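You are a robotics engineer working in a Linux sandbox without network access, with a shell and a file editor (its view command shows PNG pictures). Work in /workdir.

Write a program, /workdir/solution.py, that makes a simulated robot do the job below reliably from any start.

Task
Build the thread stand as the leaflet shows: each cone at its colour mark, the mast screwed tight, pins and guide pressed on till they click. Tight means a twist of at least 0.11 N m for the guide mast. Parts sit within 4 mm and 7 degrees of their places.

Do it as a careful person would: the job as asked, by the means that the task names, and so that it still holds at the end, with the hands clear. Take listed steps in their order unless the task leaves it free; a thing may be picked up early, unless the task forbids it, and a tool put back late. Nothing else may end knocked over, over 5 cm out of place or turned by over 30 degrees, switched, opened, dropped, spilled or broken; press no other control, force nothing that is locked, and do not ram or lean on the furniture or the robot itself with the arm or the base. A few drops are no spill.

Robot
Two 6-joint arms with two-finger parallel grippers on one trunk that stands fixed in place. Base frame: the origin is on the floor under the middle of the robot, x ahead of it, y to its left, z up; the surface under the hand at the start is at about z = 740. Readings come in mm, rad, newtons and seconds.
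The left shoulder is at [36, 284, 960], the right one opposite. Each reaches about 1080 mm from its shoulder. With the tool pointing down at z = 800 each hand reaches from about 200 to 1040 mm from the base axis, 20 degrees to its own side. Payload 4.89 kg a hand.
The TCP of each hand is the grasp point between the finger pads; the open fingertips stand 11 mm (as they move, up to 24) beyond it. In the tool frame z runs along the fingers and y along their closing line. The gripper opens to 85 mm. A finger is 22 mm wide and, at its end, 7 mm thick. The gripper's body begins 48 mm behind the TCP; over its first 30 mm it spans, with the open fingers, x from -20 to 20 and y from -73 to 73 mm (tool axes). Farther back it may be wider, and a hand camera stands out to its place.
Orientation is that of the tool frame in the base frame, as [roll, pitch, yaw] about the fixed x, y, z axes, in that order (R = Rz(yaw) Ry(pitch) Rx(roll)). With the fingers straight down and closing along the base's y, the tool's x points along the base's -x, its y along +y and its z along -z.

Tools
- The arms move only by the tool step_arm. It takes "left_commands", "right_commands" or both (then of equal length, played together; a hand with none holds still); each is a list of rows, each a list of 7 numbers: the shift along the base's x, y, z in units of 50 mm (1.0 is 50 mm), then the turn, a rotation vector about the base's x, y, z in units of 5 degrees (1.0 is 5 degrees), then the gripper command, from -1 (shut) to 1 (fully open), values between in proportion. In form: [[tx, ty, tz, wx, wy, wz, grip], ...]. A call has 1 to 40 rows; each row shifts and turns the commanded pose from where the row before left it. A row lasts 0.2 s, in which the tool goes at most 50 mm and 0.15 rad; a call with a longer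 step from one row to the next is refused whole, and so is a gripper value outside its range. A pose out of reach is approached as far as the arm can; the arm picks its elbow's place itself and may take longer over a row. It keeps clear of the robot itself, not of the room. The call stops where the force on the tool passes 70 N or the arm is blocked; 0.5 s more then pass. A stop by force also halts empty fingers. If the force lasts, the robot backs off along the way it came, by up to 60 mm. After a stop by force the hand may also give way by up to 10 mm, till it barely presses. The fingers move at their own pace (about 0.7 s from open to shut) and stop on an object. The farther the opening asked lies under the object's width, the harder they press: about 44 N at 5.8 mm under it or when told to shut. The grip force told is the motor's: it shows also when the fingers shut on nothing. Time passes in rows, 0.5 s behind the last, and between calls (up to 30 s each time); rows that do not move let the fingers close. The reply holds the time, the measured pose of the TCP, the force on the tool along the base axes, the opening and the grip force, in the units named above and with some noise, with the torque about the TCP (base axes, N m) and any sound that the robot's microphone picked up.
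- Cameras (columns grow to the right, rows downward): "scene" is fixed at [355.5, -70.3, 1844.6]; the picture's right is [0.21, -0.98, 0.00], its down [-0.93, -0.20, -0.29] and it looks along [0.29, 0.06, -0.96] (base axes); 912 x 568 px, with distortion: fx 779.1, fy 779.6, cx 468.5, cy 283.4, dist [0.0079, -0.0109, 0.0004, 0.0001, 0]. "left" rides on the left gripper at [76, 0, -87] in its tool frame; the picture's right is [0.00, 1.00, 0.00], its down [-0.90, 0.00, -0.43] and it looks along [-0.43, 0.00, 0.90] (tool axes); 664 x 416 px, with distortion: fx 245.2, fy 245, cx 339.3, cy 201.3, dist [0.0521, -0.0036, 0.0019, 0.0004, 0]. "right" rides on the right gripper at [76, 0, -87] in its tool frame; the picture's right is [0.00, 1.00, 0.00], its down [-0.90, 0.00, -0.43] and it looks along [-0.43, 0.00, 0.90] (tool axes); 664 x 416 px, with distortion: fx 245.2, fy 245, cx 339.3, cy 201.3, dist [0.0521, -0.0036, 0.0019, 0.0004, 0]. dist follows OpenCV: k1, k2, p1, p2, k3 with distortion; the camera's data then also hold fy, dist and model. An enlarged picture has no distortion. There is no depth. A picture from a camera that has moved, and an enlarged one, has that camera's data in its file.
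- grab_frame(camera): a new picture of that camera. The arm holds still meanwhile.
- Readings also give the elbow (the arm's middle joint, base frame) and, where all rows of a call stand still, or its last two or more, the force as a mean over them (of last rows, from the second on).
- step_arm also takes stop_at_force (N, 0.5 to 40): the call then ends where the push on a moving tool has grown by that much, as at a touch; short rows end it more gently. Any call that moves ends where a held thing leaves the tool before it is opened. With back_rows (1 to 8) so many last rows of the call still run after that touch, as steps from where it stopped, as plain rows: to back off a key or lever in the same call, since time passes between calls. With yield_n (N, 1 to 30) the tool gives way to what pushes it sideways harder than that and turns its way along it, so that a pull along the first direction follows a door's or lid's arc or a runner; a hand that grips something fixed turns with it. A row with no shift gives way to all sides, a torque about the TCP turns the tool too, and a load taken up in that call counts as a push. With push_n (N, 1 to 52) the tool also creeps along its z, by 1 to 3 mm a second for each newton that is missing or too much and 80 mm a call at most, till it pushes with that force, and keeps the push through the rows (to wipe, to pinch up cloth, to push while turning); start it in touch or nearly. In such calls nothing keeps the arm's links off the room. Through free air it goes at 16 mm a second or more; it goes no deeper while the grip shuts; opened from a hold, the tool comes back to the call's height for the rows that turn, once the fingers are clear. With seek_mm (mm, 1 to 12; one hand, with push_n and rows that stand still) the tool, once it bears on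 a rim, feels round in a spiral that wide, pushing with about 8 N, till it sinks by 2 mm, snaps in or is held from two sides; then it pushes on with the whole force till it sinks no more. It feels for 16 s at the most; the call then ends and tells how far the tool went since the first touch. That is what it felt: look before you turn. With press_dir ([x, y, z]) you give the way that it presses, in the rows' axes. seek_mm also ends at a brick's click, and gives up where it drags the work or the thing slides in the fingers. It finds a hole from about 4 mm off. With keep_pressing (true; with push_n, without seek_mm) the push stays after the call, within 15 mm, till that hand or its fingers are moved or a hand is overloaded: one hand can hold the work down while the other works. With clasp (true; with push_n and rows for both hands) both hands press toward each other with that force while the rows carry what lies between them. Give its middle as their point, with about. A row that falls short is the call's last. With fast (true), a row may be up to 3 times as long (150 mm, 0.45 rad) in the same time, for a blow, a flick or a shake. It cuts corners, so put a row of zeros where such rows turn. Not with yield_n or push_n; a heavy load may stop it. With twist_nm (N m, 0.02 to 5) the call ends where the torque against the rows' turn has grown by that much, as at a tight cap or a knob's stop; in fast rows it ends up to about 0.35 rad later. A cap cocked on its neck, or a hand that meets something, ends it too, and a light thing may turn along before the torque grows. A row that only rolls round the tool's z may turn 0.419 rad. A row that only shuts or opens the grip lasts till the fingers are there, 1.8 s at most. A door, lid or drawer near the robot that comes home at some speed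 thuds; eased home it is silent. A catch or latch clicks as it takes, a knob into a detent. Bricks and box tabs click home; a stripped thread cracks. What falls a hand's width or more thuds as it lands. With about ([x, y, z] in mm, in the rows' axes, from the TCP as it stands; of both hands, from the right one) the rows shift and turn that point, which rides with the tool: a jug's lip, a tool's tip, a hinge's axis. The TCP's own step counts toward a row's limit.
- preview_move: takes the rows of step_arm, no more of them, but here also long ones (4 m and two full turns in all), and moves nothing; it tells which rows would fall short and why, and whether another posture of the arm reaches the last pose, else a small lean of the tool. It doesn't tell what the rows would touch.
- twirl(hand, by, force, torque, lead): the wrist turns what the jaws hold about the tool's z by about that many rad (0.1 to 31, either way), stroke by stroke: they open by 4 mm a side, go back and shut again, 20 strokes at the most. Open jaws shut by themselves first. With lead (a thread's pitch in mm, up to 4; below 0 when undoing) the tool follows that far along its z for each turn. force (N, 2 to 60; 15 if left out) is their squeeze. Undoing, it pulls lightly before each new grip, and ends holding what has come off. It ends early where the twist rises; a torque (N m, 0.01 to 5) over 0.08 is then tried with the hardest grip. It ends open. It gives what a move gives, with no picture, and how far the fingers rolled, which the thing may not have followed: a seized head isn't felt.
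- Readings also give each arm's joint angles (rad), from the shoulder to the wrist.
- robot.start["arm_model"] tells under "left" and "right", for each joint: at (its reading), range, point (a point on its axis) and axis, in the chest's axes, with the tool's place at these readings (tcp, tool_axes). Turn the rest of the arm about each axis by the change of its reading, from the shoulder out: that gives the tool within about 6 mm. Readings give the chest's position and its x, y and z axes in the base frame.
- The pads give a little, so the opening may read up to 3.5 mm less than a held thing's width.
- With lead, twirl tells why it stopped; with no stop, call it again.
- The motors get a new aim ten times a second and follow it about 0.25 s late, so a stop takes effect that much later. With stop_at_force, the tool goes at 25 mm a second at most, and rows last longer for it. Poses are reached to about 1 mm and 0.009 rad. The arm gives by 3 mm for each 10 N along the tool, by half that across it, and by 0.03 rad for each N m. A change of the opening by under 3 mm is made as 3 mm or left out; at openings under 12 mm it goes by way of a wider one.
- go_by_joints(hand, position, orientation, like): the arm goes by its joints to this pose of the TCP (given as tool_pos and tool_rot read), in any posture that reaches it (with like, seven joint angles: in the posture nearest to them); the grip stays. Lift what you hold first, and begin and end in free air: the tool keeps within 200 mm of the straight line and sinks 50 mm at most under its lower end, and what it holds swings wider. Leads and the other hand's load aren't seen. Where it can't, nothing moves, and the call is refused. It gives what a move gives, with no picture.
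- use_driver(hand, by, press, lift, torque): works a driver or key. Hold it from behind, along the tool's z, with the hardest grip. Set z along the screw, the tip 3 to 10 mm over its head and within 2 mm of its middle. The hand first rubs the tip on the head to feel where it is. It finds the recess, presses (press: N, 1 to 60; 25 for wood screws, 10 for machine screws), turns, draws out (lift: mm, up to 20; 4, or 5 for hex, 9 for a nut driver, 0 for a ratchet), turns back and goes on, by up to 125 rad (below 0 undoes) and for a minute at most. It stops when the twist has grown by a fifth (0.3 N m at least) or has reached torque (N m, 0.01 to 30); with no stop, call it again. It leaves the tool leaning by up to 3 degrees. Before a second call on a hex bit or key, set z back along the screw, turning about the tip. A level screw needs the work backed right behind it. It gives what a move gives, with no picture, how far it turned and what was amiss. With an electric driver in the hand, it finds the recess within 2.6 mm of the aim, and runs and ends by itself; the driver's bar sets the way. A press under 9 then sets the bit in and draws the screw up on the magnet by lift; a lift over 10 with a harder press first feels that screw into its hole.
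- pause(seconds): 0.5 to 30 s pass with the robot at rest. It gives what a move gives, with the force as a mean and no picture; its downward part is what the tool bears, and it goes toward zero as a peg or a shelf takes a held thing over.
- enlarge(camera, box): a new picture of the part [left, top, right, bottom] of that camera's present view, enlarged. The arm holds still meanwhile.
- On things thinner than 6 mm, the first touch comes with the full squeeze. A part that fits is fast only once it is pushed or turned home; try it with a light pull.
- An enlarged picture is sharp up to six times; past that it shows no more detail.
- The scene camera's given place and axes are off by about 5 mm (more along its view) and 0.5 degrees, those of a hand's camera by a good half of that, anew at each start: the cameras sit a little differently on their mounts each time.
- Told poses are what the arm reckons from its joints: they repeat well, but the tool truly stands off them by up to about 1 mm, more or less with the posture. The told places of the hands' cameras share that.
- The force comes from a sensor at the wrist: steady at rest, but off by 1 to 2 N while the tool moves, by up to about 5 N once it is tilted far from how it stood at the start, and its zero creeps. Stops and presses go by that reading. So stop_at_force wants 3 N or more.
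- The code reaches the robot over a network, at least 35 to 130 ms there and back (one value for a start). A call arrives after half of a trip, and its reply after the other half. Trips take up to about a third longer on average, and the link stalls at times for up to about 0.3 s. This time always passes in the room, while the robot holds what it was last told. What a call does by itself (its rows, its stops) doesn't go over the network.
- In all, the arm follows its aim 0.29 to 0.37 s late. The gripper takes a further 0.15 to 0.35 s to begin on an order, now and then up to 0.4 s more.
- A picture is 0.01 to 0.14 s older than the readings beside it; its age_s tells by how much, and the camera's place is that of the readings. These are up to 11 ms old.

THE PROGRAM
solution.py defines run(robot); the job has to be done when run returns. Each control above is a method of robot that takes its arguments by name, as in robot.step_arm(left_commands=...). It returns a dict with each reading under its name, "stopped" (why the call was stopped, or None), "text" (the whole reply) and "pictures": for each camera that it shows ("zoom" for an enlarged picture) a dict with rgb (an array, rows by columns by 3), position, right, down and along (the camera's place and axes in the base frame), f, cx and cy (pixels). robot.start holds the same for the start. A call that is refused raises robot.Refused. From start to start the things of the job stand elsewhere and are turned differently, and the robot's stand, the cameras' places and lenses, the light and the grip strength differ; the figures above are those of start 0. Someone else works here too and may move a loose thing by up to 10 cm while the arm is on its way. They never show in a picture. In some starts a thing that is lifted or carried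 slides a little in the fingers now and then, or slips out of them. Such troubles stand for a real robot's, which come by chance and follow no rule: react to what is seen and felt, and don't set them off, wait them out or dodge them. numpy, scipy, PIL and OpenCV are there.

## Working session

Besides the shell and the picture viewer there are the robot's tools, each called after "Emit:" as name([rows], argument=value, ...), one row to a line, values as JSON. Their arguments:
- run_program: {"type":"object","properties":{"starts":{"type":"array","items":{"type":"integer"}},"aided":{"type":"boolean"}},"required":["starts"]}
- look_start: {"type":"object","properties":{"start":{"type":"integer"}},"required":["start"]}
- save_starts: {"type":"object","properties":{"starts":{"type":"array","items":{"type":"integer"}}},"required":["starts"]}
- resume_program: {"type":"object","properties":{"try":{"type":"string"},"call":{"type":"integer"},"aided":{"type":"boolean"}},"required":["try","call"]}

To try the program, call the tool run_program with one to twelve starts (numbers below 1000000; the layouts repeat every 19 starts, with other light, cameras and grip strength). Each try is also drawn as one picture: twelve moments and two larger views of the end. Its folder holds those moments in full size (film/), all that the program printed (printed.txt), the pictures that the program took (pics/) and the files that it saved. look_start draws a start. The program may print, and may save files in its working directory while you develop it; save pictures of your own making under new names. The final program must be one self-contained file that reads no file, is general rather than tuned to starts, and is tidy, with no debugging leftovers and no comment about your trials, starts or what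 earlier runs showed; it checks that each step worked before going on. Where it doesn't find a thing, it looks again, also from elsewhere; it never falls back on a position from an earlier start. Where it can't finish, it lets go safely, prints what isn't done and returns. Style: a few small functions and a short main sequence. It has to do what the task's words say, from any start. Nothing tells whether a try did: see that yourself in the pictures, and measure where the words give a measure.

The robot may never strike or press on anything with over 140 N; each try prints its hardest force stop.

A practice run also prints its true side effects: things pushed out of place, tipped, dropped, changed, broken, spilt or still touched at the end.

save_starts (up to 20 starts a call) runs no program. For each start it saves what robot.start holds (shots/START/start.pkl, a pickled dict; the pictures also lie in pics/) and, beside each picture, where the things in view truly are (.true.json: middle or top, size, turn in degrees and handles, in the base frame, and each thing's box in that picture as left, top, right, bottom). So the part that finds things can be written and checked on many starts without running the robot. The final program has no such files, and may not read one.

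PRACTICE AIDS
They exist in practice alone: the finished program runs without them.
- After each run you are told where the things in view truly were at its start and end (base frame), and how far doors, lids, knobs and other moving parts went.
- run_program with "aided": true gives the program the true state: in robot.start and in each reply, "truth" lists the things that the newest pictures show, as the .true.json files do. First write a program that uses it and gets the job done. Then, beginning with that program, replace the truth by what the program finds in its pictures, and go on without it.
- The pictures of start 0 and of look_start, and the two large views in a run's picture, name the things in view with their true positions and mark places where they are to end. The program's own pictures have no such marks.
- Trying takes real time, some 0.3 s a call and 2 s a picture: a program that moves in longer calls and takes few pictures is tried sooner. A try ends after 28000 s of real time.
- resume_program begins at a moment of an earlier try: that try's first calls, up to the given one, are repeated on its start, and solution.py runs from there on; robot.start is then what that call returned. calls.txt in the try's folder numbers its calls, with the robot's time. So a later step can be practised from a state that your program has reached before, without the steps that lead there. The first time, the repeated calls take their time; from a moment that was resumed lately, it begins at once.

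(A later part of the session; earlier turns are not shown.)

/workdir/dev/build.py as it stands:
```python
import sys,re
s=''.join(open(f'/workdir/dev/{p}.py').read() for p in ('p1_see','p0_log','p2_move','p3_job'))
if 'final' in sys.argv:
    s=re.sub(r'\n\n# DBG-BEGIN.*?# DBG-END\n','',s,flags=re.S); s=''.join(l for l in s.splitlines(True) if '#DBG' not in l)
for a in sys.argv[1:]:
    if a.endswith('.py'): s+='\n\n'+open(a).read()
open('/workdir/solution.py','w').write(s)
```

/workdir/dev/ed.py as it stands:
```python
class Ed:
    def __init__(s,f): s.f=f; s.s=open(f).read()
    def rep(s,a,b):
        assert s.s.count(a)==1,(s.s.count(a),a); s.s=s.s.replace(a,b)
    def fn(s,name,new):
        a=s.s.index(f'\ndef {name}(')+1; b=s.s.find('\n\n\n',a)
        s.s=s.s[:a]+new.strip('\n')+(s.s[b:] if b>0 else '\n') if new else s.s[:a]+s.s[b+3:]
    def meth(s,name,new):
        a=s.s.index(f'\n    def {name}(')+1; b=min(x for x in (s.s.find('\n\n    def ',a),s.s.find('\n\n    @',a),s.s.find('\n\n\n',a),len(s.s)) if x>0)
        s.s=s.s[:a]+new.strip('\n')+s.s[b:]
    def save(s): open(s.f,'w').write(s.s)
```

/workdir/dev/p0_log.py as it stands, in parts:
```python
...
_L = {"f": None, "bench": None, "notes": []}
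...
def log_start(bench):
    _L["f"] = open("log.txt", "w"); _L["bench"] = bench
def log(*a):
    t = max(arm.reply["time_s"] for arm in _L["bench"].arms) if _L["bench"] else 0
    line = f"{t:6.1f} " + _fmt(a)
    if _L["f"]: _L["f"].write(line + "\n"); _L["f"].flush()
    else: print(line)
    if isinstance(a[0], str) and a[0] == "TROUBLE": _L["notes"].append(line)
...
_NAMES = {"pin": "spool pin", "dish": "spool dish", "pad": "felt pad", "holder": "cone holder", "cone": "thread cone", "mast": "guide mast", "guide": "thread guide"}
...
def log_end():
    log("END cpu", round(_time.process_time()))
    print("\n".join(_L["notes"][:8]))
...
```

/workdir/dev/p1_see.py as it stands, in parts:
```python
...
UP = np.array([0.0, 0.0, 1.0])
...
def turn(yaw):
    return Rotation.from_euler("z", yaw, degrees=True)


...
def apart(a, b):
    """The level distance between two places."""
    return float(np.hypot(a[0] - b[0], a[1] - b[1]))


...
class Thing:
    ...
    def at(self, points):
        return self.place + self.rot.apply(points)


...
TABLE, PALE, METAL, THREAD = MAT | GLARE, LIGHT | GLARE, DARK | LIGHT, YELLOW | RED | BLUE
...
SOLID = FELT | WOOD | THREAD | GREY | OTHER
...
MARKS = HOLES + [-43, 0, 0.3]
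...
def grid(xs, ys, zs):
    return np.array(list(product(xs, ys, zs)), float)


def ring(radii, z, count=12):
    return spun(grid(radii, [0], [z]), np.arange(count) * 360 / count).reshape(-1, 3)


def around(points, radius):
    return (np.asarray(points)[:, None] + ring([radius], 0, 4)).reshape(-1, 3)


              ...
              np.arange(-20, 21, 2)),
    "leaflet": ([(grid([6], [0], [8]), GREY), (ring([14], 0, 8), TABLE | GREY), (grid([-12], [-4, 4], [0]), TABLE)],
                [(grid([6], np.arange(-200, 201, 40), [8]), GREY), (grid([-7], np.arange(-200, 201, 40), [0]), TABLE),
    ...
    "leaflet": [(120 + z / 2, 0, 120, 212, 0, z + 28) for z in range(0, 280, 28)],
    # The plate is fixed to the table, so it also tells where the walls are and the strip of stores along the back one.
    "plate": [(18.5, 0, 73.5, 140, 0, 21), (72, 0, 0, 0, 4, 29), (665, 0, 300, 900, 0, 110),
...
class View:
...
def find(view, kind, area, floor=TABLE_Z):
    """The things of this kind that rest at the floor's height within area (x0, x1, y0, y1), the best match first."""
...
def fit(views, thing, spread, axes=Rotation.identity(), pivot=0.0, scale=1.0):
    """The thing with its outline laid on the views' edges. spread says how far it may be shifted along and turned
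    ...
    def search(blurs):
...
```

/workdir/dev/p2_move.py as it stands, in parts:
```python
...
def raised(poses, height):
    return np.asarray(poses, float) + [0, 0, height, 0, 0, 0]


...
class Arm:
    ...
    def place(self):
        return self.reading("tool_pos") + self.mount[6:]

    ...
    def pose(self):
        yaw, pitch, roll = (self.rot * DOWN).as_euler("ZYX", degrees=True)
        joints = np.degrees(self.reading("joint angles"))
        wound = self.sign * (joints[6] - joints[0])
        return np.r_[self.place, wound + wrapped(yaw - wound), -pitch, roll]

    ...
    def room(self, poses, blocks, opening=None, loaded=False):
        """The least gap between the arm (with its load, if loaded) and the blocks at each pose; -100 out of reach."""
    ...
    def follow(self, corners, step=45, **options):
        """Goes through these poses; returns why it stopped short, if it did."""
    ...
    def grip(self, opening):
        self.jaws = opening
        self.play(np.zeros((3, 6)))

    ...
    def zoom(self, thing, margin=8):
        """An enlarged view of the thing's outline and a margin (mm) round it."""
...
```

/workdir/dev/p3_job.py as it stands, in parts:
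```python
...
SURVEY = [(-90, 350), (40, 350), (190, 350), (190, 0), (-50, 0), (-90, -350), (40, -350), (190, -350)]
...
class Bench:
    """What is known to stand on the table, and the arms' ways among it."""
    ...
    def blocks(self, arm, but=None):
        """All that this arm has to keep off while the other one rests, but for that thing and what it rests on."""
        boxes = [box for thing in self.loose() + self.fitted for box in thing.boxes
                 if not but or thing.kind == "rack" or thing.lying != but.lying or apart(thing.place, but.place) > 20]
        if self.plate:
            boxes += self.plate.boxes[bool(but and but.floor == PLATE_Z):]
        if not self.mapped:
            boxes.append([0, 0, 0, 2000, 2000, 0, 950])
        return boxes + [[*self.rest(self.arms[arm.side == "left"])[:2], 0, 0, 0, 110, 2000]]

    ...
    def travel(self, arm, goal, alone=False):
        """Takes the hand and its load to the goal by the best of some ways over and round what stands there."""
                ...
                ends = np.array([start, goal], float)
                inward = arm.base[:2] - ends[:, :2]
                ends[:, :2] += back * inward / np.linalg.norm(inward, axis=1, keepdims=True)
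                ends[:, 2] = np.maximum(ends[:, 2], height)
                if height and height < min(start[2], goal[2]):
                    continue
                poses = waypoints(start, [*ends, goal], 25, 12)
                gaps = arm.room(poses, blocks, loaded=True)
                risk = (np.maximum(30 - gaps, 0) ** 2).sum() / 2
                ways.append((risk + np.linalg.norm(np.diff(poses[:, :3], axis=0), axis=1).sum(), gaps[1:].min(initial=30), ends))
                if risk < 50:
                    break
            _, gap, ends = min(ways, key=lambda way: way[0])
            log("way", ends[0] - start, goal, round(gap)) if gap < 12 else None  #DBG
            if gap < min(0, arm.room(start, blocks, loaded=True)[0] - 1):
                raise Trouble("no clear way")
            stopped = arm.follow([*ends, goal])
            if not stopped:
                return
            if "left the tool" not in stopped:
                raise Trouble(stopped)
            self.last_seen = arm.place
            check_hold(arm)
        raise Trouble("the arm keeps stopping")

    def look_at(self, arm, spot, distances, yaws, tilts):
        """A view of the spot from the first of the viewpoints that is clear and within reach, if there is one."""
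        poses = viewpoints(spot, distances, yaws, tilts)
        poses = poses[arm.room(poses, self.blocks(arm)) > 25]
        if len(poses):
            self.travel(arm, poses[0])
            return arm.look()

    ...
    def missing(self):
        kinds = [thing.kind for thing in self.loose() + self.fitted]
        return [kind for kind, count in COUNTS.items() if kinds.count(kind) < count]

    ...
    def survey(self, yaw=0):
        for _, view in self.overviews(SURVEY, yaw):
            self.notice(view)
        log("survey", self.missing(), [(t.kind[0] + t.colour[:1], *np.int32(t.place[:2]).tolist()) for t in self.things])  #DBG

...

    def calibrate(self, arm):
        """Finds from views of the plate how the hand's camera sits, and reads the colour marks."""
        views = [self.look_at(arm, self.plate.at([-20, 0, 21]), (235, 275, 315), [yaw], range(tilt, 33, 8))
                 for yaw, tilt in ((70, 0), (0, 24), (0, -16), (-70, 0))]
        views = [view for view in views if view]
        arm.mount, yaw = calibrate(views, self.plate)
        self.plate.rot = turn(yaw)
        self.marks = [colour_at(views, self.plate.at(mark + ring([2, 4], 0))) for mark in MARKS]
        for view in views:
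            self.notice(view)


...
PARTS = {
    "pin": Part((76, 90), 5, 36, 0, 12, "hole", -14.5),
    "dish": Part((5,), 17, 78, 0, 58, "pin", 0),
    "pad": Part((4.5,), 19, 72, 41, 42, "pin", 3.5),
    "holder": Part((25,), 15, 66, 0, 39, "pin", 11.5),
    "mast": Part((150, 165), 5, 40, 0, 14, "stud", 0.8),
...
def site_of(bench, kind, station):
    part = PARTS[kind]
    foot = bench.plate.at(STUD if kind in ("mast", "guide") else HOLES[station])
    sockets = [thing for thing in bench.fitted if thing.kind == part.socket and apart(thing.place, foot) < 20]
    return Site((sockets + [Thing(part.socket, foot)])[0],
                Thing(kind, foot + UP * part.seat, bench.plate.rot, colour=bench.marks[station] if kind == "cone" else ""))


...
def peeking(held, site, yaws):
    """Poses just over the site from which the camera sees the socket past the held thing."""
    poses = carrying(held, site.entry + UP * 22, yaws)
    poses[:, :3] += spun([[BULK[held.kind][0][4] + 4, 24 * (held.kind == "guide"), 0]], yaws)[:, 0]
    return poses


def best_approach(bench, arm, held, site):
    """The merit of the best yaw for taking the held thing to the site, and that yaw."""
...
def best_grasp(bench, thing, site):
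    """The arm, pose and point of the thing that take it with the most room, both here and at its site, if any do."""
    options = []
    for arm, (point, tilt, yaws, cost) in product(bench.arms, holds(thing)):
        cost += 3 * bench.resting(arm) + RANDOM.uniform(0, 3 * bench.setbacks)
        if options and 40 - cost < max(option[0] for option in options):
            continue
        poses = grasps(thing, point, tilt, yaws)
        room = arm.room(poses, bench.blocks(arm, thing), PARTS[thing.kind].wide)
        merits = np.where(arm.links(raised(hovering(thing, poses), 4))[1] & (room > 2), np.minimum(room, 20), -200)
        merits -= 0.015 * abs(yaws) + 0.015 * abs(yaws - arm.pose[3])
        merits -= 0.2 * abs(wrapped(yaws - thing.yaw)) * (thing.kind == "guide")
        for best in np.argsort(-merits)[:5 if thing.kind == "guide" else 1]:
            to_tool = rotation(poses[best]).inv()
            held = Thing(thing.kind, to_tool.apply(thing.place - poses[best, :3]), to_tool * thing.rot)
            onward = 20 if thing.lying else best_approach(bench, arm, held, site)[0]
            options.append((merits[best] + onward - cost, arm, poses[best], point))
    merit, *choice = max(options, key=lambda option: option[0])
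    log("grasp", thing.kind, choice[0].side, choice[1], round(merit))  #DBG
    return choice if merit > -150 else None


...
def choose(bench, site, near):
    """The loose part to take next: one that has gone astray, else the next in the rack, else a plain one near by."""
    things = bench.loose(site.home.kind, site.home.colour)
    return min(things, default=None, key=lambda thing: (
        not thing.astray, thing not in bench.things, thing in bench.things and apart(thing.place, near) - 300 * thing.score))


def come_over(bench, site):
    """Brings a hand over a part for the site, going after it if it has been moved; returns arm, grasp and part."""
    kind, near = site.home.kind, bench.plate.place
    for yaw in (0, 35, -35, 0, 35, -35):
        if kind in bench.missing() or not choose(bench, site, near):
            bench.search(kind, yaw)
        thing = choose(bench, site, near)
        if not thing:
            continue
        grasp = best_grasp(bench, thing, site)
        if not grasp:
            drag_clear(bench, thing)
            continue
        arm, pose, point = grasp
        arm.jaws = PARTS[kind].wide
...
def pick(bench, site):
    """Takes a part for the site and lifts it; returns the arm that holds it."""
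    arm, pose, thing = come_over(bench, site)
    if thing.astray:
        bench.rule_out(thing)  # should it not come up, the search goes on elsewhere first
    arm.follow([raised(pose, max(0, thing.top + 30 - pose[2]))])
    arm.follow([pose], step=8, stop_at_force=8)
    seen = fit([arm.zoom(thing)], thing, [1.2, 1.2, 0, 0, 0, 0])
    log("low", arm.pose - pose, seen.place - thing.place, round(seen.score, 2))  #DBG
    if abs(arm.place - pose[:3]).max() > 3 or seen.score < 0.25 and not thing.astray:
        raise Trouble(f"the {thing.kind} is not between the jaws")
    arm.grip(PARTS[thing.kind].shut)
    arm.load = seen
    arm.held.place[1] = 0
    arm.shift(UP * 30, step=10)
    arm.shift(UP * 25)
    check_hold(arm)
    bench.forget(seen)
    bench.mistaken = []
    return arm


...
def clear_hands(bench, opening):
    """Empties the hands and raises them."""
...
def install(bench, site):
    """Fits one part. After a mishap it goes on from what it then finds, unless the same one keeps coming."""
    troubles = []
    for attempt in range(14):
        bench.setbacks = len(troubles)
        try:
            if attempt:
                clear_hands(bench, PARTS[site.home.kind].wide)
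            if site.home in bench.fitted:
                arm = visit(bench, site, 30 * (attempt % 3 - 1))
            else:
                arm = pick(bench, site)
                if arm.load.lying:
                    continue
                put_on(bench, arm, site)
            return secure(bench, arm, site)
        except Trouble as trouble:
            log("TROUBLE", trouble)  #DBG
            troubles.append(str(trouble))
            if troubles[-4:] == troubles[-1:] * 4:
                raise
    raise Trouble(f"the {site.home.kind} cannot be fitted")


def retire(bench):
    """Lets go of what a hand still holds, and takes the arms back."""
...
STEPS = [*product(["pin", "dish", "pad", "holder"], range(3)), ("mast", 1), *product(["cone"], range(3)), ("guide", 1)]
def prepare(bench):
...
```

```bash
cd /workdir; cat dev/x4.py; grep -H "truth.*tilt" runs/01[78]*/log.txt | awk '{for(i=1;i<=NF;i++) if($i=="tilt") t=$(i+1); if (t>8 && (t<84 || t>98)) print}' | sed 's/runs.//; s/.log.txt//' | awk '{k=$1 $4 int($(NF-2)/10); if(!(k in s)){s[k]=1; print}}' | cut -c1-140; grep -c DROPPED runs/01[78]*/log.txt | tr '\n' ' '; cat dev/fits.py
```

```text
_run = run
def run(robot):
    seed = int(abs(robot.start["left_tool_pos"][0]) * 10)
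    rg = np.random.default_rng(seed)
    kinds, drops = [(["pin", "mast"], ["pin", "mast"]), (["pin", "dish", "pad"], ["dish", "pad"]), (["pin", "holder", "cone"], ["holder", "cone"]),
                    (["pin", "mast", "guide"], ["pin", "mast", "guide"]), (["pin", "holder", "cone"], ["cone"])][seed % 5]
    STEPS[:] = [s for s in STEPS if s[0] in kinds]
    if "holder" in kinds: PARTS["holder"].seat = 0; PARTS["cone"].seat = 0.5
    _L["drop"] = [(k, rg.uniform(0.1, 0.98), i) for k in drops for i in range(COUNTS[k]) if rg.random() < .8]
    print([d[0] for d in _L["drop"]])
    _run(robot)
017_start102: 327.6   truth pin [-10.3  0.3 12.0] tilt 11 yaw -34.0
018_start108:  82.4   truth pin [43.3 181.0 -45.0] tilt 99 yaw -128.0
018_start113: 212.5   truth dish [20.4 56.4 6.0] tilt 168 yaw -22.0
018_start113:1028.1   truth dish [-11.4  3.6  6.0] tilt 168 yaw -22.0
018_start113:1035.1   truth dish [-8.3 4.6 6.0] tilt 168 yaw -22.0
018_start113:1048.8   truth dish [-9.6 13.4 6.0] tilt 168 yaw -22.0
018_start113:1053.2   truth dish [-6.7 -2.1 6.0] tilt 168 yaw -22.0
018_start113:1089.7   truth dish [-10.6  2.0  6.0] tilt 168 yaw -22.0
018_start113:1096.1   truth dish [-7.2 2.7 6.0] tilt 168 yaw -22.0
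018_start113:1117.7   truth dish [-7.3 -0.2 6.0] tilt 168 yaw -22.0
018_start113:1154.0   truth dish [-10.6  0.9  6.0] tilt 168 yaw -22.0
018_start113:1180.1   truth dish [-7.2 0.6 6.0] tilt 168 yaw -22.0
018_start113:1220.9   truth dish [-12.7  3.6  6.0] tilt 168 yaw -22.0
018_start113:1226.9   truth dish [-7.6 3.6 6.0] tilt 168 yaw -22.0
018_start113:1240.8   truth dish [-8.4 10.9 6.0] tilt 168 yaw -22.0
018_start113:1245.0   truth dish [-6.7 -2.0 6.0] tilt 168 yaw -22.0
018_start113:1284.6   truth dish [-11.3  0.9  6.0] tilt 168 yaw -22.0
018_start113:1290.1   truth dish [-8.3 1.6 6.0] tilt 168 yaw -22.0
018_start113:1313.0   truth dish [-7.4 -0.4 6.0] tilt 168 yaw -22.0
018_start113:1349.0   truth dish [-9.1 0.9 6.0] tilt 168 yaw -22.0
018_start113:1377.7   truth dish [-6.7 0.7 6.0] tilt 168 yaw -22.0
018_start113:1418.7   truth dish [-13.1  4.1  6.0] tilt 168 yaw -22.0
018_start113:1424.8   truth dish [-7.6 2.4 6.0] tilt 168 yaw -22.0
018_start113:1442.1   truth dish [-8.8 12.0 6.0] tilt 168 yaw -22.0
018_start113:1446.5   truth dish [-6.7 -2.4 6.0] tilt 168 yaw -22.0
018_start113:1481.9   truth dish [-9.7 1.5 6.0] tilt 168 yaw -22.0
018_start113:1487.3   truth dish [-8.8 1.8 6.0] tilt 168 yaw -22.0
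018_start113:1498.2   truth dish [-16.6 14.4  6.0] tilt 168 yaw -22.0
018_start113:1507.2   truth dish [-7.3 -0.3 6.0] tilt 168 yaw -22.0
018_start113:1542.5   truth dish [-7.6 -0.6 6.0] tilt 168 yaw -22.0
018_start113:1568.6   truth dish [-3.7 0.1 6.0] tilt 168 yaw -22.0
018_start113:1608.7   truth dish [-12.1  1.4  6.0] tilt 168 yaw -22.0
018_start113:1614.0   truth dish [-10.6  6.9  6.0] tilt 168 yaw -22.0
018_start113:1627.9   truth dish [-9.1 12.9 6.0] tilt 168 yaw -22.0
018_start113:1632.3   truth dish [-6.5 -2.0 6.0] tilt 168 yaw -22.0
018_start113:1670.0   truth dish [-9.4 2.7 6.0] tilt 168 yaw -22.0
018_start113:1675.3   truth dish [-7.6 0.9 6.0] tilt 168 yaw -22.0
018_start113:1685.9   truth dish [-16.6 17.4  6.0] tilt 168 yaw -22.0
018_start113:1695.0   truth dish [-7.6 -0.3 6.0] tilt 168 yaw -22.0
018_start113:1732.3   truth dish [-11.6  0.4  6.0] tilt 168 yaw -22.0
018_start113:1760.7   truth dish [-7.3 0.8 6.0] tilt 168 yaw -22.0
018_start113:1798.1   truth dish [-9.4 5.4 6.0] tilt 168 yaw -22.0
018_start113:1804.1   truth dish [-4.6 -0.6 6.0] tilt 168 yaw -22.0
018_start113:1818.0   truth dish [-9.1 12.9 6.0] tilt 168 yaw -22.0
018_start113:1822.3   truth dish [-6.5 -2.2 6.0] tilt 168 yaw -22.0
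018_start113:1857.9   truth dish [-11.8  1.2  6.0] tilt 168 yaw -22.0
018_start113:1863.2   truth dish [-9.1 2.4 6.0] tilt 168 yaw -22.0
018_start113:1883.1   truth dish [-7.6 -0.8 6.0] tilt 168 yaw -22.0
018_start113:1916.4   truth dish [-7.6 -0.6 6.0] tilt 168 yaw -22.0
018_start113:1942.2   truth dish [-7.3 0.8 6.0] tilt 168 yaw -22.0
018_start113:1981.6   truth dish [-12.8  6.1  6.0] tilt 168 yaw -22.0
018_start113:1986.8   truth dish [-4.6 -0.6 6.0] tilt 168 yaw -22.0
018_start113:2001.6   truth dish [-10.0 12.6  6.0] tilt 168 yaw -22.0
018_start113:2006.1   truth dish [-6.6 -2.3 6.0] tilt 168 yaw -22.0
018_start113:2044.9   truth dish [-11.4  1.5  6.0] tilt 168 yaw -22.0
018_start113:2050.5   truth dish [-7.6 3.4 6.0] tilt 168 yaw -22.0
018_start113:2061.6   truth dish [-21.4 13.2  6.0] tilt 168 yaw -22.0
018_start113:2071.2   truth dish [-7.7 -0.5 6.0] tilt 168 yaw -22.0
018_start113:2107.4   truth dish [-7.6 -0.6 6.0] tilt 168 yaw -22.0
018_start113:2134.7   truth dish [-7.4 0.8 6.0] tilt 168 yaw -22.0
018_start113:2170.1   truth dish [-13.6  4.4  6.0] tilt 168 yaw -22.0
018_start113:2175.6   truth dish [-7.6 3.9 6.0] tilt 168 yaw -22.0
018_start113:2189.2   truth dish [-9.6 12.9 6.0] tilt 168 yaw -22.0
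018_start113:2193.6   truth dish [-6.7 -1.9 6.0] tilt 168 yaw -22.0
018_start114: 540.8   truth guide [-166.4 -248.4 -198.3] tilt 165 yaw -78.0
runs/017_start100/log.txt:2 runs/017_start101/log.txt:1 runs/017_start102/log.txt:1 runs/017_start103/log.txt:3 runs/017_start104/log.txt:1 runs/017_start105/log.txt:1 runs/017_start106/log.txt:1 runs/017_start107/log.txt:4 runs/018_start108/log.txt:1 runs/018_start109/log.txt:1 runs/018_start110/log.txt:1 runs/018_start111/log.txt:2 runs/018_start112/log.txt:2 runs/018_start113/log.txt:1 runs/018_start114/log.txt:3 runs/018_start115/log.txt:2 """python3 fits.py RUN [t0 t1 | kind] : list fits / draw them (prior yellow, fitted magenta)"""
from off import *
import json
def load(run):
    F=pickle.load(open(f'/workdir/runs/{run}/fits.pkl','rb')); idx=[]
    for f in files(run,'*zoom'):
        j=json.load(open(f[:-3]+'json')); idx.append((f,np.r_[j['position'],j['f'],j['cx'],j['cy']]))
    for r in F:
        r['files']=[min(idx,key=lambda i:abs(i[1]-np.r_[v[0],v[1],v[2],v[3]]).sum())[0] for v in r['views']]
        r['T']=[Thing(k,p,Rotation.from_quat(q),s,'',*w) for k,p,q,s,*w in r['things']]
    return F
def views(r):
    out=[]
    for f,v in zip(r['files'],r['views']):
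        w=View(data.load(f[:-4]),v[6],Rotation.from_quat(v[7]),v[8],np.zeros(9)); w.place,w.axes=v[4],v[5]; out.append(w)
    return out
def show(rs,cols=3,f=.75):
    ims=[]
    for r in rs:
        v=views(r)[-1]; im=draw(v,r['T'][1],draw(v,r['T'][0],scale=r['scale'],col=(255,255,0)),scale=r['scale'])
        cv2.putText(im,f"{r['t']:.0f} {r['T'][1].kind} {r['T'][1].score:.2f}",(5,25),0,.8,(255,0,0),2); ims.append(im)
    sheet(ims,cols,f=f)
if __name__=='__main__':
    rs=[]
    for spec in sys.argv[1:]:
        run,*ts=spec.split(':'); F=load(run)
        for t in ts:
            t,*i=t.split('.'); c=[r for r in F if abs(r['t']-float(t))<1.01]
            rs+= [c[int(i[0])]] if i else c
    show(rs)
```

```bash
cd /workdir/dev; cp p1_see.py /tmp/p1_019.py; cp p2_move.py /tmp/p2_019.py; cp p3_job.py /tmp/p3_019.py; python3 - <<'E'
from ed import Ed
e=Ed('p3_job.py')
e.rep('''        """All that this arm has to keep off while the other one rests, but for that thing and what it rests on."""
        boxes = [box for thing in self.loose() + self.fitted for box in thing.boxes
                 if not but or thing.kind == "rack" or thing.lying != but.lying or apart(thing.place, but.place) > 20]
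''','''        """All that this arm has to keep off while the other one rests, but for that thing or the parts on it."""
        loose = [thing for thing in self.loose() if not but or thing.kind != but.kind or apart(thing.middle, but.middle) > 20]
        fitted = [thing for thing in self.fitted if not but or but.lying or apart(thing.place, but.place) > 9]
        boxes = [box for thing in loose + fitted for box in thing.boxes]
''')
e.rep('''                risk = (np.maximum(30 - gaps, 0) ** 2).sum() / 2
''','''                brink = np.maximum(self.plate.place[0] - 120 - poses[:, 0], 0) if arm.held else 0
                risk = (np.maximum(30 - gaps, 0) ** 2 / 2 + brink ** 2 / 15).sum()
''')
e.rep('''stopped = arm.follow([*ends, goal])''','''stopped = arm.follow([*ends, goal], step=30 if arm.held else 45)''')
e.rep('''    arm.follow([raised(pose, max(0, thing.top + 30 - pose[2]))])
    arm.follow([pose], step=8, stop_at_force=8)
''','''    above = raised(pose, arm.place[2] - pose[2])
    arm.follow([above, pose], step=8, stop_at_force=8)
''')
e.rep('''        if kind in bench.missing() or not choose(bench, site, near):
            bench.search(kind, yaw)
''','''        if "rack" in bench.missing():
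            bench.survey(yaw)
            continue
        if kind in bench.missing() or not choose(bench, site, near):
            bench.search(kind, yaw)
''')
e.rep('''        room = arm.room(poses, bench.blocks(arm, thing), PARTS[thing.kind].wide)
''','''        room = np.min([arm.room(poses, blocks[arm], opening) for opening in (part.wide, part.width)], 0)
''')
e.rep('''    options = []
    for arm, (point''','''    options, part, blocks = [], PARTS[thing.kind], {arm: bench.blocks(arm, thing) for arm in bench.arms}
    for arm, (point''')
e.rep('''    def calibrate(self, arm):''','''    def follow_plate(self, things):
        """Looks whether the plate has been shifted, and if so shifts these things on it along."""
        arm = min(self.arms, key=self.resting)
        view = self.look_at(arm, self.plate.at(MARKS[1]), (300, 340, 380), (0, -30, 30), (8, 0, 16))
        found = find(view, "marks", np.repeat(self.plate.place[:2], 2) + [-120, 120, -120, 120]) if view else []
        marks = [Thing("mark", plate.at(mark)) for plate in found[:1] for mark in MARKS]
        marks = [fit([arm.zoom(mark, 10)], mark, [2.5, 2.5, 0, 0, 0, 0]) for mark in marks]
        log("plate", [(mark.place - self.plate.at(was), round(mark.score, 2)) for mark, was in zip(marks, MARKS)])  #DBG
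        if not marks or min(mark.score for mark in marks) < 0.5:
            return
        rot = turn(np.degrees(np.angle((marks[0].place - marks[2].place)[:2] @ [1, 1j])) - 90)
        change, middle = rot * self.plate.rot.inv(), np.mean([mark.place for mark in marks], 0)
        if max(apart(mark.place, was) for mark, was in zip(marks, self.plate.at(MARKS))) > 3:
            was = self.plate.at(MARKS[1])
            for thing in {self.plate, *self.fitted, *things}:
                thing.place, thing.rot = middle + change.apply(thing.place - was), change * thing.rot

    def calibrate(self, arm):''')
e.rep('''                clear_hands(bench, PARTS[site.home.kind].wide)
''','''                clear_hands(bench, PARTS[site.home.kind].wide)
                bench.follow_plate([site.socket, site.home])
''')
e.save()
e=Ed('p1_see.py')
e.rep('''    "leaflet": ([(grid([6]''','''    "marks": ([(grid([0], [0], [21]), SOLID), (ring([43], 21, 24), SOLID)],
              [(MARKS[1:2], THREAD), (around(MARKS, 3), THREAD), (np.r_[MARKS - [10, 10, 0], MARKS - [10, -10, 0]], PALE)],
              np.arange(-30, 31, 2)),
    "leaflet": ([(grid([6]''')
e.rep('''    # The plate is fixed to the table, so it also tells where the walls are and the strip of stores along the back one.''',
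'''    # The plate's place on the table also tells where the walls are, and the strip of stores along the back one.''')
e.save()
E
cat > x5.py <<'E'
def run(robot):
    bench = Bench(robot); log_start(bench)
    rg = np.random.default_rng(int(abs(robot.start["left_tool_pos"][0]) * 10))
    prepare(bench)
    known = []
    def truths(kind):
        return [t for arm in bench.arms for t in (_L.get("truth") or {}).values() if _NAMES[kind] in t["name"]]
    grab = robot.grab_frame
    class R:
        def __getattr__(s, n): return getattr(robot, n)
        def grab_frame(s, **k):
            r = grab(**k); _L.setdefault("shots", []).append(r.get("truth")); return r
    for arm in bench.arms: arm.robot = R()
    for kind, station in STEPS:
        site = site_of(bench, kind, station); log("==", (kind, station))
        try:
            if kind in ("pin", "mast"):
                install(bench, site); continue
            arm = pick(bench, site)
            _L["drop"] = [(kind, rg.uniform(0.1, 0.98), 0)]
            try:
                merit, *yaws = best_approach(bench, arm, arm.held, site)
                bench.travel(arm, peeking(arm.held, site, yaws)[0])
                arm.grip(PARTS[kind].width + 14); arm.held = None; bench.last_seen = arm.place
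            except Trouble as t: pass
            _L["drop"] = []
            clear_hands(bench, PARTS[kind].wide)
            if station == 0: bench.follow_plate([])
            before = list(bench.things); _L["shots"] = []
            spots = SURVEY[:]; SURVEY[:] = sorted(SURVEY, key=lambda spot: apart(bench.plate.at([*spot, 0]), bench.last_seen))[:3]
            bench.search(kind, 0); SURVEY[:] = spots
            new = [t for t in bench.things if t not in before]
            T = {tuple(t["centre"]): t for s in _L["shots"] for t in s or [] if _NAMES[kind] in t["name"]}
            T = [t for t in T.values() if all(apart(t["centre"], o.middle) > 15 for o in before + bench.fitted if o.kind == kind)]
            for t in T: log("LANDED", kind, np.array(t["centre"]) - bench.plate.place, "tilt", t["tilt"], "yaw", t["yaw"], "abs", t["centre"], "found", [(n.middle - t["centre"], n.lying, round(n.score, 2)) for n in new])
            if not T: log("LANDED", kind, "unseen", [(n.middle, n.lying, round(n.score, 2)) for n in new])
            bench.things = before
            for t in T:
                near = [n for n in new if apart(n.middle, t["centre"]) < 15]
                thing = near[0] if near else Thing(kind, np.array(t["centre"], float) - UP * Thing(kind, UP).length / 2)
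                thing.colour = site.home.colour
                bench.fitted.append(thing)
                for tilt in (0, 24):
                    arm = bench.arms[thing.place[1] < bench.plate.place[1]]; arm.jaws = 70
                    if bench.look_at(arm, thing.middle, (190, 230, 270), rg.permutation([0, 45, -45, 90, -90]), [tilt]):
                        arm.zoom(thing, 25); log("SHOT", kind, arm.side, arm.mount, t["centre"], t["tilt"], t["yaw"])
            if not T: bench.fitted.append(Thing(kind, np.array([0., 0, 0]), colour=site.home.colour))
        except Trouble as t:
            log("TROUBLE", t)
            try: clear_hands(bench, 70)
            except Trouble: break
    retire(bench); log_end()
E
python3 build.py; python3 mock.py 0 3 2>&1 | tail -5; cat mock.py | head -60
```

```text
0 sim 428 calls 213 cpu 3 ['4', '4'] pinL0:39 pinL0:38 pinL16:33 disL0:40 disL0:39 disL0:39 padL0:40 padL0:40 padL0:40 holR0:37 holR0:40 holR0:40 masR8:38 conR0:39 conR0:39 conR0:38 guiR0:40
    ['mast right [0.00 0.00 0.00] [0.00 0.00 0.00] 1.0']

3 sim 434 calls 214 cpu 2 ['4', '4'] pinL0:39 pinL0:38 pinL16:33 disL0:38 disL0:39 disL0:39 padL0:40 padL0:40 padL0:40 holL8:36 holR8:33 holR16:34 masL0:37 conR0:36 conR0:39 conR0:38 guiR0:36
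    ['mast left [0.00 0.00 0.00] [0.00 0.00 0.00] 1.0']
import sys,pickle,numpy as np,copy,time; sys.path.insert(0,'/workdir'); sys.path.insert(0,'/workdir/dev')
import solution as S, data
from scipy.spatial.transform import Rotation as Rot
LAY=pickle.load(open('/workdir/dev/lay.pkl','rb'))
class Robot:
    class Refused(Exception): pass
    def __init__(s,n):
        s.start=pickle.load(open(f'/workdir/shots/{n}/start.pkl','rb')); s.r={k:v for k,v in s.start.items() if k!='pictures'}; s.r['stopped']=None; s.yaw={'left':0,'right':0}; s.calls=0
    def step_arm(s,**k):
        s.calls+=1
        for h,sg in (('left',1),('right',-1)):
            rows=k.get(h+'_commands')
            if not rows: continue
            assert len(rows)<=40
            p=np.array(s.r[h+'_tool_pos']); R=Rot.from_euler('xyz',s.r[h+'_tool_rot'])
            for r in rows:
                r=np.array(r); assert np.linalg.norm(r[:3])<=1 and np.linalg.norm(r[3:6])*5<=8.59 and abs(r[6])<=1,r
                p=p+r[:3]*50; R=Rot.from_rotvec(r[3:6]*5,degrees=True)*R; s.yaw[h]+=r[5]*5
                s.r['time_s']+=max(.2,np.linalg.norm(r[:3])*2*('stop_at_force' in k))
            s.r['time_s']+=.6
            s.r={**s.r,h+'_tool_pos':p,h+'_tool_rot':R.as_euler('xyz'),h+'_joint angles':[0]*6+[np.radians(s.yaw[h])*sg],'stopped':None}
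        return s.r
    def twirl(s,**k): return {**s.r,'stopped':'twist'}
def go(n):
    def notice(b,v):
        if not getattr(b,'once',0): b.once=1; b.things=[S.Thing(k,p,S.turn(y),1,c) for k,p,y,c in LAY[n]]
    S.Bench.notice=notice; S.Arm.look=lambda s:1; S.sight=lambda a,s:s.home; S.Arm.zoom=lambda s,*a,**k:1
    S.find=lambda *a:[S.Thing('plate',np.array([*data.MID[n],740.]))]
    S.fit=lambda v,t,*a:S.Thing(t.kind,t.place.copy(),t.rot,1.,t.colour); S.check_hold=lambda a:None; S.is_fast=lambda a:True; S.press=lambda a,f:True
    def cal(v,p): S.log('calibviews',len(v)); return np.zeros(9),0
    S.calibrate=cal; S.colour_at=lambda v,P:['yellow','red','blue'][int(round(1-(P[0][1]-data.MID[n][1])/95))]
    r=Robot(n); t=time.process_time(); S.run(r); L=open('log.txt').read().split('\n')
    print(n,'sim',round(r.r['time_s']),'calls',r.calls,'cpu',round(time.process_time()-t),[l.split()[-1] for l in L if 'calibv' in l],' '.join(f"{l.split()[2][:3]}{l.split()[3][0].upper()}{l.split('[')[1].split()[4].split('.')[0]}:{l.split()[-1]}" for l in L if ' grasp' in l))
    print('   ',[l[7:] for l in L if ' way [' in l and int(l.split()[-1])<6 or ' mast ' in l and 'grasp' not in l and 'CONF' not in l])
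for n in map(int,sys.argv[1:]): go(n)
```

```bash
cd /workdir/dev; python3 build.py x5.py; python3 -m py_compile ../solution.py
```

```text
(no output)
```

Emit:
run_program(starts=[297,298,299,300,301,302], aided=true)

```text
start 297: the program crashed; ended at 171 s after 122 calls; force stops 0; side effects: none; picture: runs/020_start297/film.png
truly, at the start (base frame, mm): spool dish middle [662.0, 38.0, 745.0], turned 96.0 degrees; felt pad middle [643.0, 127.0, 744.0], turned -90.0 degrees; cone holder middle [648.0, -89.0, 760.0], turned -21.0 degrees; yellow thread cone middle [843.0, -239.0, 795.0], turned 16.0 degrees; spool dish middle [681.0, 342.0, 745.0], turned -117.0 degrees; felt pad middle [699.0, 247.0, 744.0], turned -32.0 degrees; cone holder middle [1045.0, -254.0, 760.0], turned -121.0 degrees; red thread cone middle [841.0, -383.0, 795.0], turned 168.0 degrees; spool dish middle [825.0, 523.0, 745.0], turned 77.0 degrees; felt pad middle [779.0, 338.0, 744.0], turned 92.0 degrees; cone holder middle [929.0, -383.0, 760.0], turned -58.0 degrees; blue thread cone middle [947.0, -150.0, 795.0], turned -29.0 degrees; spool pin middle [938.0, 442.0, 798.0], turned -81.0 degrees; spool pin middle [946.0, 394.0, 798.0], turned -81.0 degrees; spool pin middle [953.0, 347.0, 798.0], turned -81.0 degrees; guide mast middle [961.0, 294.0, 841.0], turned -81.0 degrees
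truly, at the end (base frame, mm): spool dish middle [846.0, 93.0, 766.0], turned 94.0 degrees; felt pad middle [643.0, 127.0, 744.0], turned -90.0 degrees; cone holder middle [648.0, -89.0, 760.0], turned -21.0 degrees; yellow thread cone middle [843.0, -239.0, 795.0], turned 16.0 degrees; spool dish middle [681.0, 342.0, 745.0], turned -117.0 degrees; felt pad middle [699.0, 247.0, 744.0], turned -32.0 degrees; cone holder middle [1045.0, -254.0, 760.0], turned -121.0 degrees; red thread cone middle [841.0, -383.0, 795.0], turned 168.0 degrees; spool dish middle [825.0, 523.0, 745.0], turned 77.0 degrees; felt pad middle [779.0, 338.0, 744.0], turned 92.0 degrees; cone holder middle [929.0, -383.0, 760.0], turned -58.0 degrees; blue thread cone middle [947.0, -150.0, 795.0], turned -29.0 degrees; spool pin middle [805.0, 160.0, 799.0], turned -19.0 degrees; spool pin middle [805.0, 65.0, 799.0], turned -21.0 degrees; spool pin middle [806.0, -30.0, 799.0], turned -36.0 degrees; guide mast middle [961.0, 294.0, 841.0], turned -81.0 degrees
Traceback (most recent call last):
  File "solution.py", line 1585, in run
    arm = bench.arms[thing.place[1] < bench.plate.place[1]]; arm.jaws = 70
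          ~~~~~~~~~~^^^^^^^^^^^^^^^^^^^^^^^^^^^^^^^^^^^^^^^
TypeError: tuple indices must be integers or slices, not numpy.bool

start 298: the program crashed; ended at 186 s after 122 calls; force stops 0; side effects: none; picture: runs/020_start298/film.png
truly, at the start (base frame, mm): spool dish middle [724.0, 76.0, 745.0], turned -81.0 degrees; felt pad middle [524.0, 5.0, 744.0], turned 8.0 degrees; cone holder middle [571.0, -138.0, 760.0], turned 35.0 degrees; yellow thread cone middle [694.0, -560.0, 795.0], turned 104.0 degrees; spool dish middle [729.0, 182.0, 745.0], turned 160.0 degrees; felt pad middle [615.0, 220.0, 744.0], turned 94.0 degrees; cone holder middle [807.0, -472.0, 760.0], turned -170.0 degrees; red thread cone middle [791.0, -588.0, 795.0], turned -100.0 degrees; spool dish middle [618.0, 117.0, 745.0], turned 154.0 degrees; felt pad middle [642.0, 329.0, 744.0], turned -174.0 degrees; cone holder middle [833.0, -408.0, 760.0], turned 91.0 degrees; blue thread cone middle [673.0, -358.0, 795.0], turned -131.0 degrees; spool pin middle [834.0, 221.0, 798.0], turned -81.0 degrees; spool pin middle [842.0, 174.0, 798.0], turned -81.0 degrees; spool pin middle [850.0, 127.0, 798.0], turned -81.0 degrees; guide mast middle [859.0, 73.0, 841.0], turned -81.0 degrees
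truly, at the end (base frame, mm): spool dish middle [726.0, 66.0, 745.0], turned -77.0 degrees; felt pad middle [524.0, 5.0, 744.0], turned 8.0 degrees; cone holder middle [571.0, -138.0, 760.0], turned 35.0 degrees; yellow thread cone middle [694.0, -560.0, 795.0], turned 104.0 degrees; spool dish middle [729.0, 182.0, 745.0], turned 160.0 degrees; felt pad middle [615.0, 220.0, 744.0], turned 94.0 degrees; cone holder middle [807.0, -472.0, 760.0], turned -170.0 degrees; red thread cone middle [791.0, -588.0, 795.0], turned -100.0 degrees; spool dish middle [618.0, 117.0, 745.0], turned 154.0 degrees; felt pad middle [642.0, 329.0, 744.0], turned -174.0 degrees; cone holder middle [833.0, -408.0, 760.0], turned 91.0 degrees; blue thread cone middle [673.0, -358.0, 795.0], turned -131.0 degrees; spool pin middle [705.0, -40.0, 799.0], turned -20.0 degrees; spool pin middle [705.0, -135.0, 799.0], turned -20.0 degrees; spool pin middle [704.0, -230.0, 799.0], turned -35.0 degrees; guide mast middle [859.0, 73.0, 841.0], turned -81.0 degrees
Traceback (most recent call last):
  File "solution.py", line 1585, in run
    arm = bench.arms[thing.place[1] < bench.plate.place[1]]; arm.jaws = 70
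          ~~~~~~~~~~^^^^^^^^^^^^^^^^^^^^^^^^^^^^^^^^^^^^^^^
TypeError: tuple indices must be integers or slices, not numpy.bool

start 299: the program crashed; ended at 185 s after 125 calls; force stops 0; side effects: none; picture: runs/020_start299/film.png
truly, at the start (base frame, mm): spool dish middle [649.0, 142.0, 745.0], turned -11.0 degrees; felt pad middle [779.0, 437.0, 744.0], turned -125.0 degrees; cone holder middle [587.0, -105.0, 760.0], turned -130.0 degrees; yellow thread cone middle [827.0, -428.0, 795.0], turned 175.0 degrees; spool dish middle [575.0, 311.0, 745.0], turned 23.0 degrees; felt pad middle [669.0, 312.0, 744.0], turned 109.0 degrees; cone holder middle [830.0, -599.0, 760.0], turned -53.0 degrees; red thread cone middle [920.0, -491.0, 795.0], turned -67.0 degrees; spool dish middle [551.0, 143.0, 745.0], turned 35.0 degrees; felt pad middle [557.0, 22.0, 744.0], turned -107.0 degrees; cone holder middle [727.0, -401.0, 760.0], turned -68.0 degrees; blue thread cone middle [814.0, -285.0, 795.0], turned 152.0 degrees; spool pin middle [852.0, 275.0, 798.0], turned -110.0 degrees; spool pin middle [836.0, 229.0, 798.0], turned -110.0 degrees; spool pin middle [820.0, 184.0, 798.0], turned -110.0 degrees; guide mast middle [801.0, 134.0, 841.0], turned -110.0 degrees
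truly, at the end (base frame, mm): spool dish middle [641.0, 287.0, 745.0], turned 23.0 degrees; felt pad middle [779.0, 437.0, 744.0], turned -125.0 degrees; cone holder middle [587.0, -105.0, 760.0], turned -130.0 degrees; yellow thread cone middle [827.0, -428.0, 795.0], turned 175.0 degrees; spool dish middle [575.0, 311.0, 745.0], turned 23.0 degrees; felt pad middle [677.0, 325.0, 744.0], turned 114.0 degrees; cone holder middle [830.0, -599.0, 760.0], turned -53.0 degrees; red thread cone middle [920.0, -491.0, 795.0], turned -67.0 degrees; spool dish middle [551.0, 143.0, 745.0], turned 35.0 degrees; felt pad middle [557.0, 22.0, 744.0], turned -107.0 degrees; cone holder middle [727.0, -401.0, 760.0], turned -68.0 degrees; blue thread cone middle [814.0, -285.0, 795.0], turned 152.0 degrees; spool pin middle [705.0, 10.0, 799.0], turned -12.0 degrees; spool pin middle [704.0, -85.0, 799.0], turned -20.0 degrees; spool pin middle [705.0, -180.0, 799.0], turned -34.0 degrees; guide mast middle [801.0, 134.0, 841.0], turned -110.0 degrees
Traceback (most recent call last):
  File "solution.py", line 1585, in run
    arm = bench.arms[thing.place[1] < bench.plate.place[1]]; arm.jaws = 70
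          ~~~~~~~~~~^^^^^^^^^^^^^^^^^^^^^^^^^^^^^^^^^^^^^^^
TypeError: tuple indices must be integers or slices, not numpy.bool

start 300: the program crashed; ended at 178 s after 122 calls; force stops 0; side effects: none; picture: runs/020_start300/film.png
truly, at the start (base frame, mm): spool dish middle [591.0, -116.0, 745.0], turned -13.0 degrees; felt pad middle [605.0, 357.0, 744.0], turned -168.0 degrees; cone holder middle [840.0, 36.0, 760.0], turned 70.0 degrees; yellow thread cone middle [916.0, -321.0, 795.0], turned -147.0 degrees; spool dish middle [857.0, 126.0, 745.0], turned -97.0 degrees; felt pad middle [675.0, 261.0, 744.0], turned 130.0 degrees; cone holder middle [677.0, -307.0, 760.0], turned -4.0 degrees; red thread cone middle [793.0, -251.0, 795.0], turned 101.0 degrees; spool dish middle [680.0, 459.0, 745.0], turned 95.0 degrees; felt pad middle [585.0, 463.0, 744.0], turned -109.0 degrees; cone holder middle [702.0, -377.0, 760.0], turned 106.0 degrees; blue thread cone middle [860.0, -143.0, 795.0], turned -118.0 degrees; spool pin middle [774.0, 367.0, 798.0], turned -66.0 degrees; spool pin middle [793.0, 323.0, 798.0], turned -66.0 degrees; spool pin middle [813.0, 279.0, 798.0], turned -66.0 degrees; guide mast middle [835.0, 230.0, 841.0], turned -66.0 degrees
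truly, at the end (base frame, mm): spool dish middle [592.0, -115.0, 745.0], turned -10.0 degrees; felt pad middle [605.0, 357.0, 744.0], turned -168.0 degrees; cone holder middle [840.0, 36.0, 760.0], turned 70.0 degrees; yellow thread cone middle [916.0, -321.0, 795.0], turned -147.0 degrees; spool dish middle [857.0, 126.0, 745.0], turned -97.0 degrees; felt pad middle [675.0, 261.0, 744.0], turned 130.0 degrees; cone holder middle [677.0, -307.0, 760.0], turned -4.0 degrees; red thread cone middle [793.0, -251.0, 795.0], turned 101.0 degrees; spool dish middle [680.0, 459.0, 745.0], turned 95.0 degrees; felt pad middle [585.0, 463.0, 744.0], turned -109.0 degrees; cone holder middle [702.0, -377.0, 760.0], turned 106.0 degrees; blue thread cone middle [860.0, -143.0, 795.0], turned -118.0 degrees; spool pin middle [705.0, 110.0, 800.0], turned -20.0 degrees; spool pin middle [705.0, 15.0, 799.0], turned -20.0 degrees; spool pin middle [706.0, -80.0, 799.0], turned -36.0 degrees; guide mast middle [835.0, 230.0, 841.0], turned -66.0 degrees
Traceback (most recent call last):
  File "solution.py", line 1585, in run
    arm = bench.arms[thing.place[1] < bench.plate.place[1]]; arm.jaws = 70
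          ~~~~~~~~~~^^^^^^^^^^^^^^^^^^^^^^^^^^^^^^^^^^^^^^^
TypeError: tuple indices must be integers or slices, not numpy.bool

start 301: the program crashed; ended at 193 s after 134 calls; force stops 0; side effects: none; picture: runs/020_start301/film.png
truly, at the start (base frame, mm): spool dish middle [513.0, -47.0, 745.0], turned -136.0 degrees; felt pad middle [577.0, 394.0, 744.0], turned 167.0 degrees; cone holder middle [581.0, -520.0, 760.0], turned 96.0 degrees; yellow thread cone middle [878.0, -369.0, 795.0], turned 121.0 degrees; felt pad middle [542.0, 66.0, 744.0], turned 24.0 degrees; cone holder middle [736.0, -311.0, 760.0], turned 151.0 degrees; red thread cone middle [746.0, -591.0, 795.0], turned 79.0 degrees; spool dish middle [597.0, 248.0, 745.0], turned 90.0 degrees; felt pad middle [506.0, 149.0, 744.0], turned 161.0 degrees; cone holder middle [757.0, -463.0, 760.0], turned -177.0 degrees; blue thread cone middle [639.0, -332.0, 795.0], turned 111.0 degrees; spool pin middle [801.0, 276.0, 798.0], turned -111.0 degrees; spool pin middle [784.0, 231.0, 798.0], turned -111.0 degrees; spool pin middle [766.0, 186.0, 798.0], turned -111.0 degrees; guide mast middle [747.0, 136.0, 841.0], turned -111.0 degrees; thread guide middle [486.0, -336.0, 753.0], turned 114.0 degrees
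truly, at the end (base frame, mm): spool dish middle [715.0, -12.0, 766.0], turned -83.0 degrees; felt pad middle [577.0, 394.0, 744.0], turned 167.0 degrees; cone holder middle [581.0, -520.0, 760.0], turned 96.0 degrees; yellow thread cone middle [878.0, -369.0, 795.0], turned 121.0 degrees; spool dish middle [787.0, 397.0, 745.0], turned 65.0 degrees; felt pad middle [542.0, 66.0, 744.0], turned 24.0 degrees; cone holder middle [736.0, -311.0, 760.0], turned 151.0 degrees; red thread cone middle [746.0, -591.0, 795.0], turned 79.0 degrees; spool dish middle [597.0, 248.0, 745.0], turned 90.0 degrees; felt pad middle [506.0, 149.0, 744.0], turned 161.0 degrees; cone holder middle [757.0, -463.0, 760.0], turned -177.0 degrees; blue thread cone middle [639.0, -332.0, 795.0], turned 111.0 degrees; spool pin middle [655.0, 10.0, 799.0], turned -21.0 degrees; spool pin middle [655.0, -85.0, 799.0], turned -21.0 degrees; spool pin middle [655.0, -180.0, 799.0], turned -37.0 degrees; guide mast middle [747.0, 136.0, 841.0], turned -112.0 degrees
Traceback (most recent call last):
  File "solution.py", line 1585, in run
    arm = bench.arms[thing.place[1] < bench.plate.place[1]]; arm.jaws = 70
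          ~~~~~~~~~~^^^^^^^^^^^^^^^^^^^^^^^^^^^^^^^^^^^^^^^
TypeError: tuple indices must be integers or slices, not numpy.bool

start 302: the program crashed; ended at 193 s after 133 calls; force stops 0; side effects: none; picture: runs/020_start302/film.png
truly, at the start (base frame, mm): spool dish middle [677.0, 358.0, 745.0], turned 37.0 degrees; felt pad middle [638.0, 232.0, 744.0], turned 172.0 degrees; cone holder middle [1004.0, -391.0, 760.0], turned 89.0 degrees; yellow thread cone middle [909.0, -325.0, 795.0], turned 128.0 degrees; spool dish middle [743.0, 456.0, 745.0], turned 156.0 degrees; felt pad middle [577.0, -40.0, 744.0], turned 0.0 degrees; cone holder middle [715.0, -226.0, 760.0], turned -4.0 degrees; red thread cone middle [781.0, -302.0, 795.0], turned -76.0 degrees; spool dish middle [638.0, 494.0, 745.0], turned -95.0 degrees; felt pad middle [583.0, 346.0, 744.0], turned -173.0 degrees; cone holder middle [875.0, -194.0, 760.0], turned 71.0 degrees; blue thread cone middle [858.0, -38.0, 795.0], turned 158.0 degrees; spool pin middle [835.0, 403.0, 798.0], turned -79.0 degrees; spool pin middle [844.0, 355.0, 798.0], turned -79.0 degrees; spool pin middle [853.0, 308.0, 798.0], turned -79.0 degrees; guide mast middle [863.0, 255.0, 841.0], turned -79.0 degrees
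truly, at the end (base frame, mm): spool dish middle [720.0, 175.0, 757.0], turned 20.0 degrees; felt pad middle [638.0, 232.0, 744.0], turned 172.0 degrees; cone holder middle [1004.0, -391.0, 760.0], turned 89.0 degrees; yellow thread cone middle [909.0, -325.0, 795.0], turned 128.0 degrees; spool dish middle [743.0, 456.0, 745.0], turned 156.0 degrees; felt pad middle [577.0, -40.0, 744.0], turned 0.0 degrees; cone holder middle [715.0, -226.0, 760.0], turned -4.0 degrees; red thread cone middle [781.0, -302.0, 795.0], turned -76.0 degrees; spool dish middle [638.0, 494.0, 745.0], turned -95.0 degrees; felt pad middle [583.0, 346.0, 744.0], turned -173.0 degrees; cone holder middle [875.0, -194.0, 760.0], turned 71.0 degrees; blue thread cone middle [858.0, -38.0, 795.0], turned 158.0 degrees; spool pin middle [705.0, 110.0, 799.0], turned -19.0 degrees; spool pin middle [706.0, 15.0, 800.0], turned -18.0 degrees; spool pin middle [706.0, -80.0, 799.0], turned -35.0 degrees; guide mast middle [863.0, 255.0, 841.0], turned -79.0 degrees
Traceback (most recent call last):
  File "solution.py", line 1585, in run
    arm = bench.arms[thing.place[1] < bench.plate.place[1]]; arm.jaws = 70
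          ~~~~~~~~~~^^^^^^^^^^^^^^^^^^^^^^^^^^^^^^^^^^^^^^^
TypeError: tuple indices must be integers or slices, not numpy.bool
```

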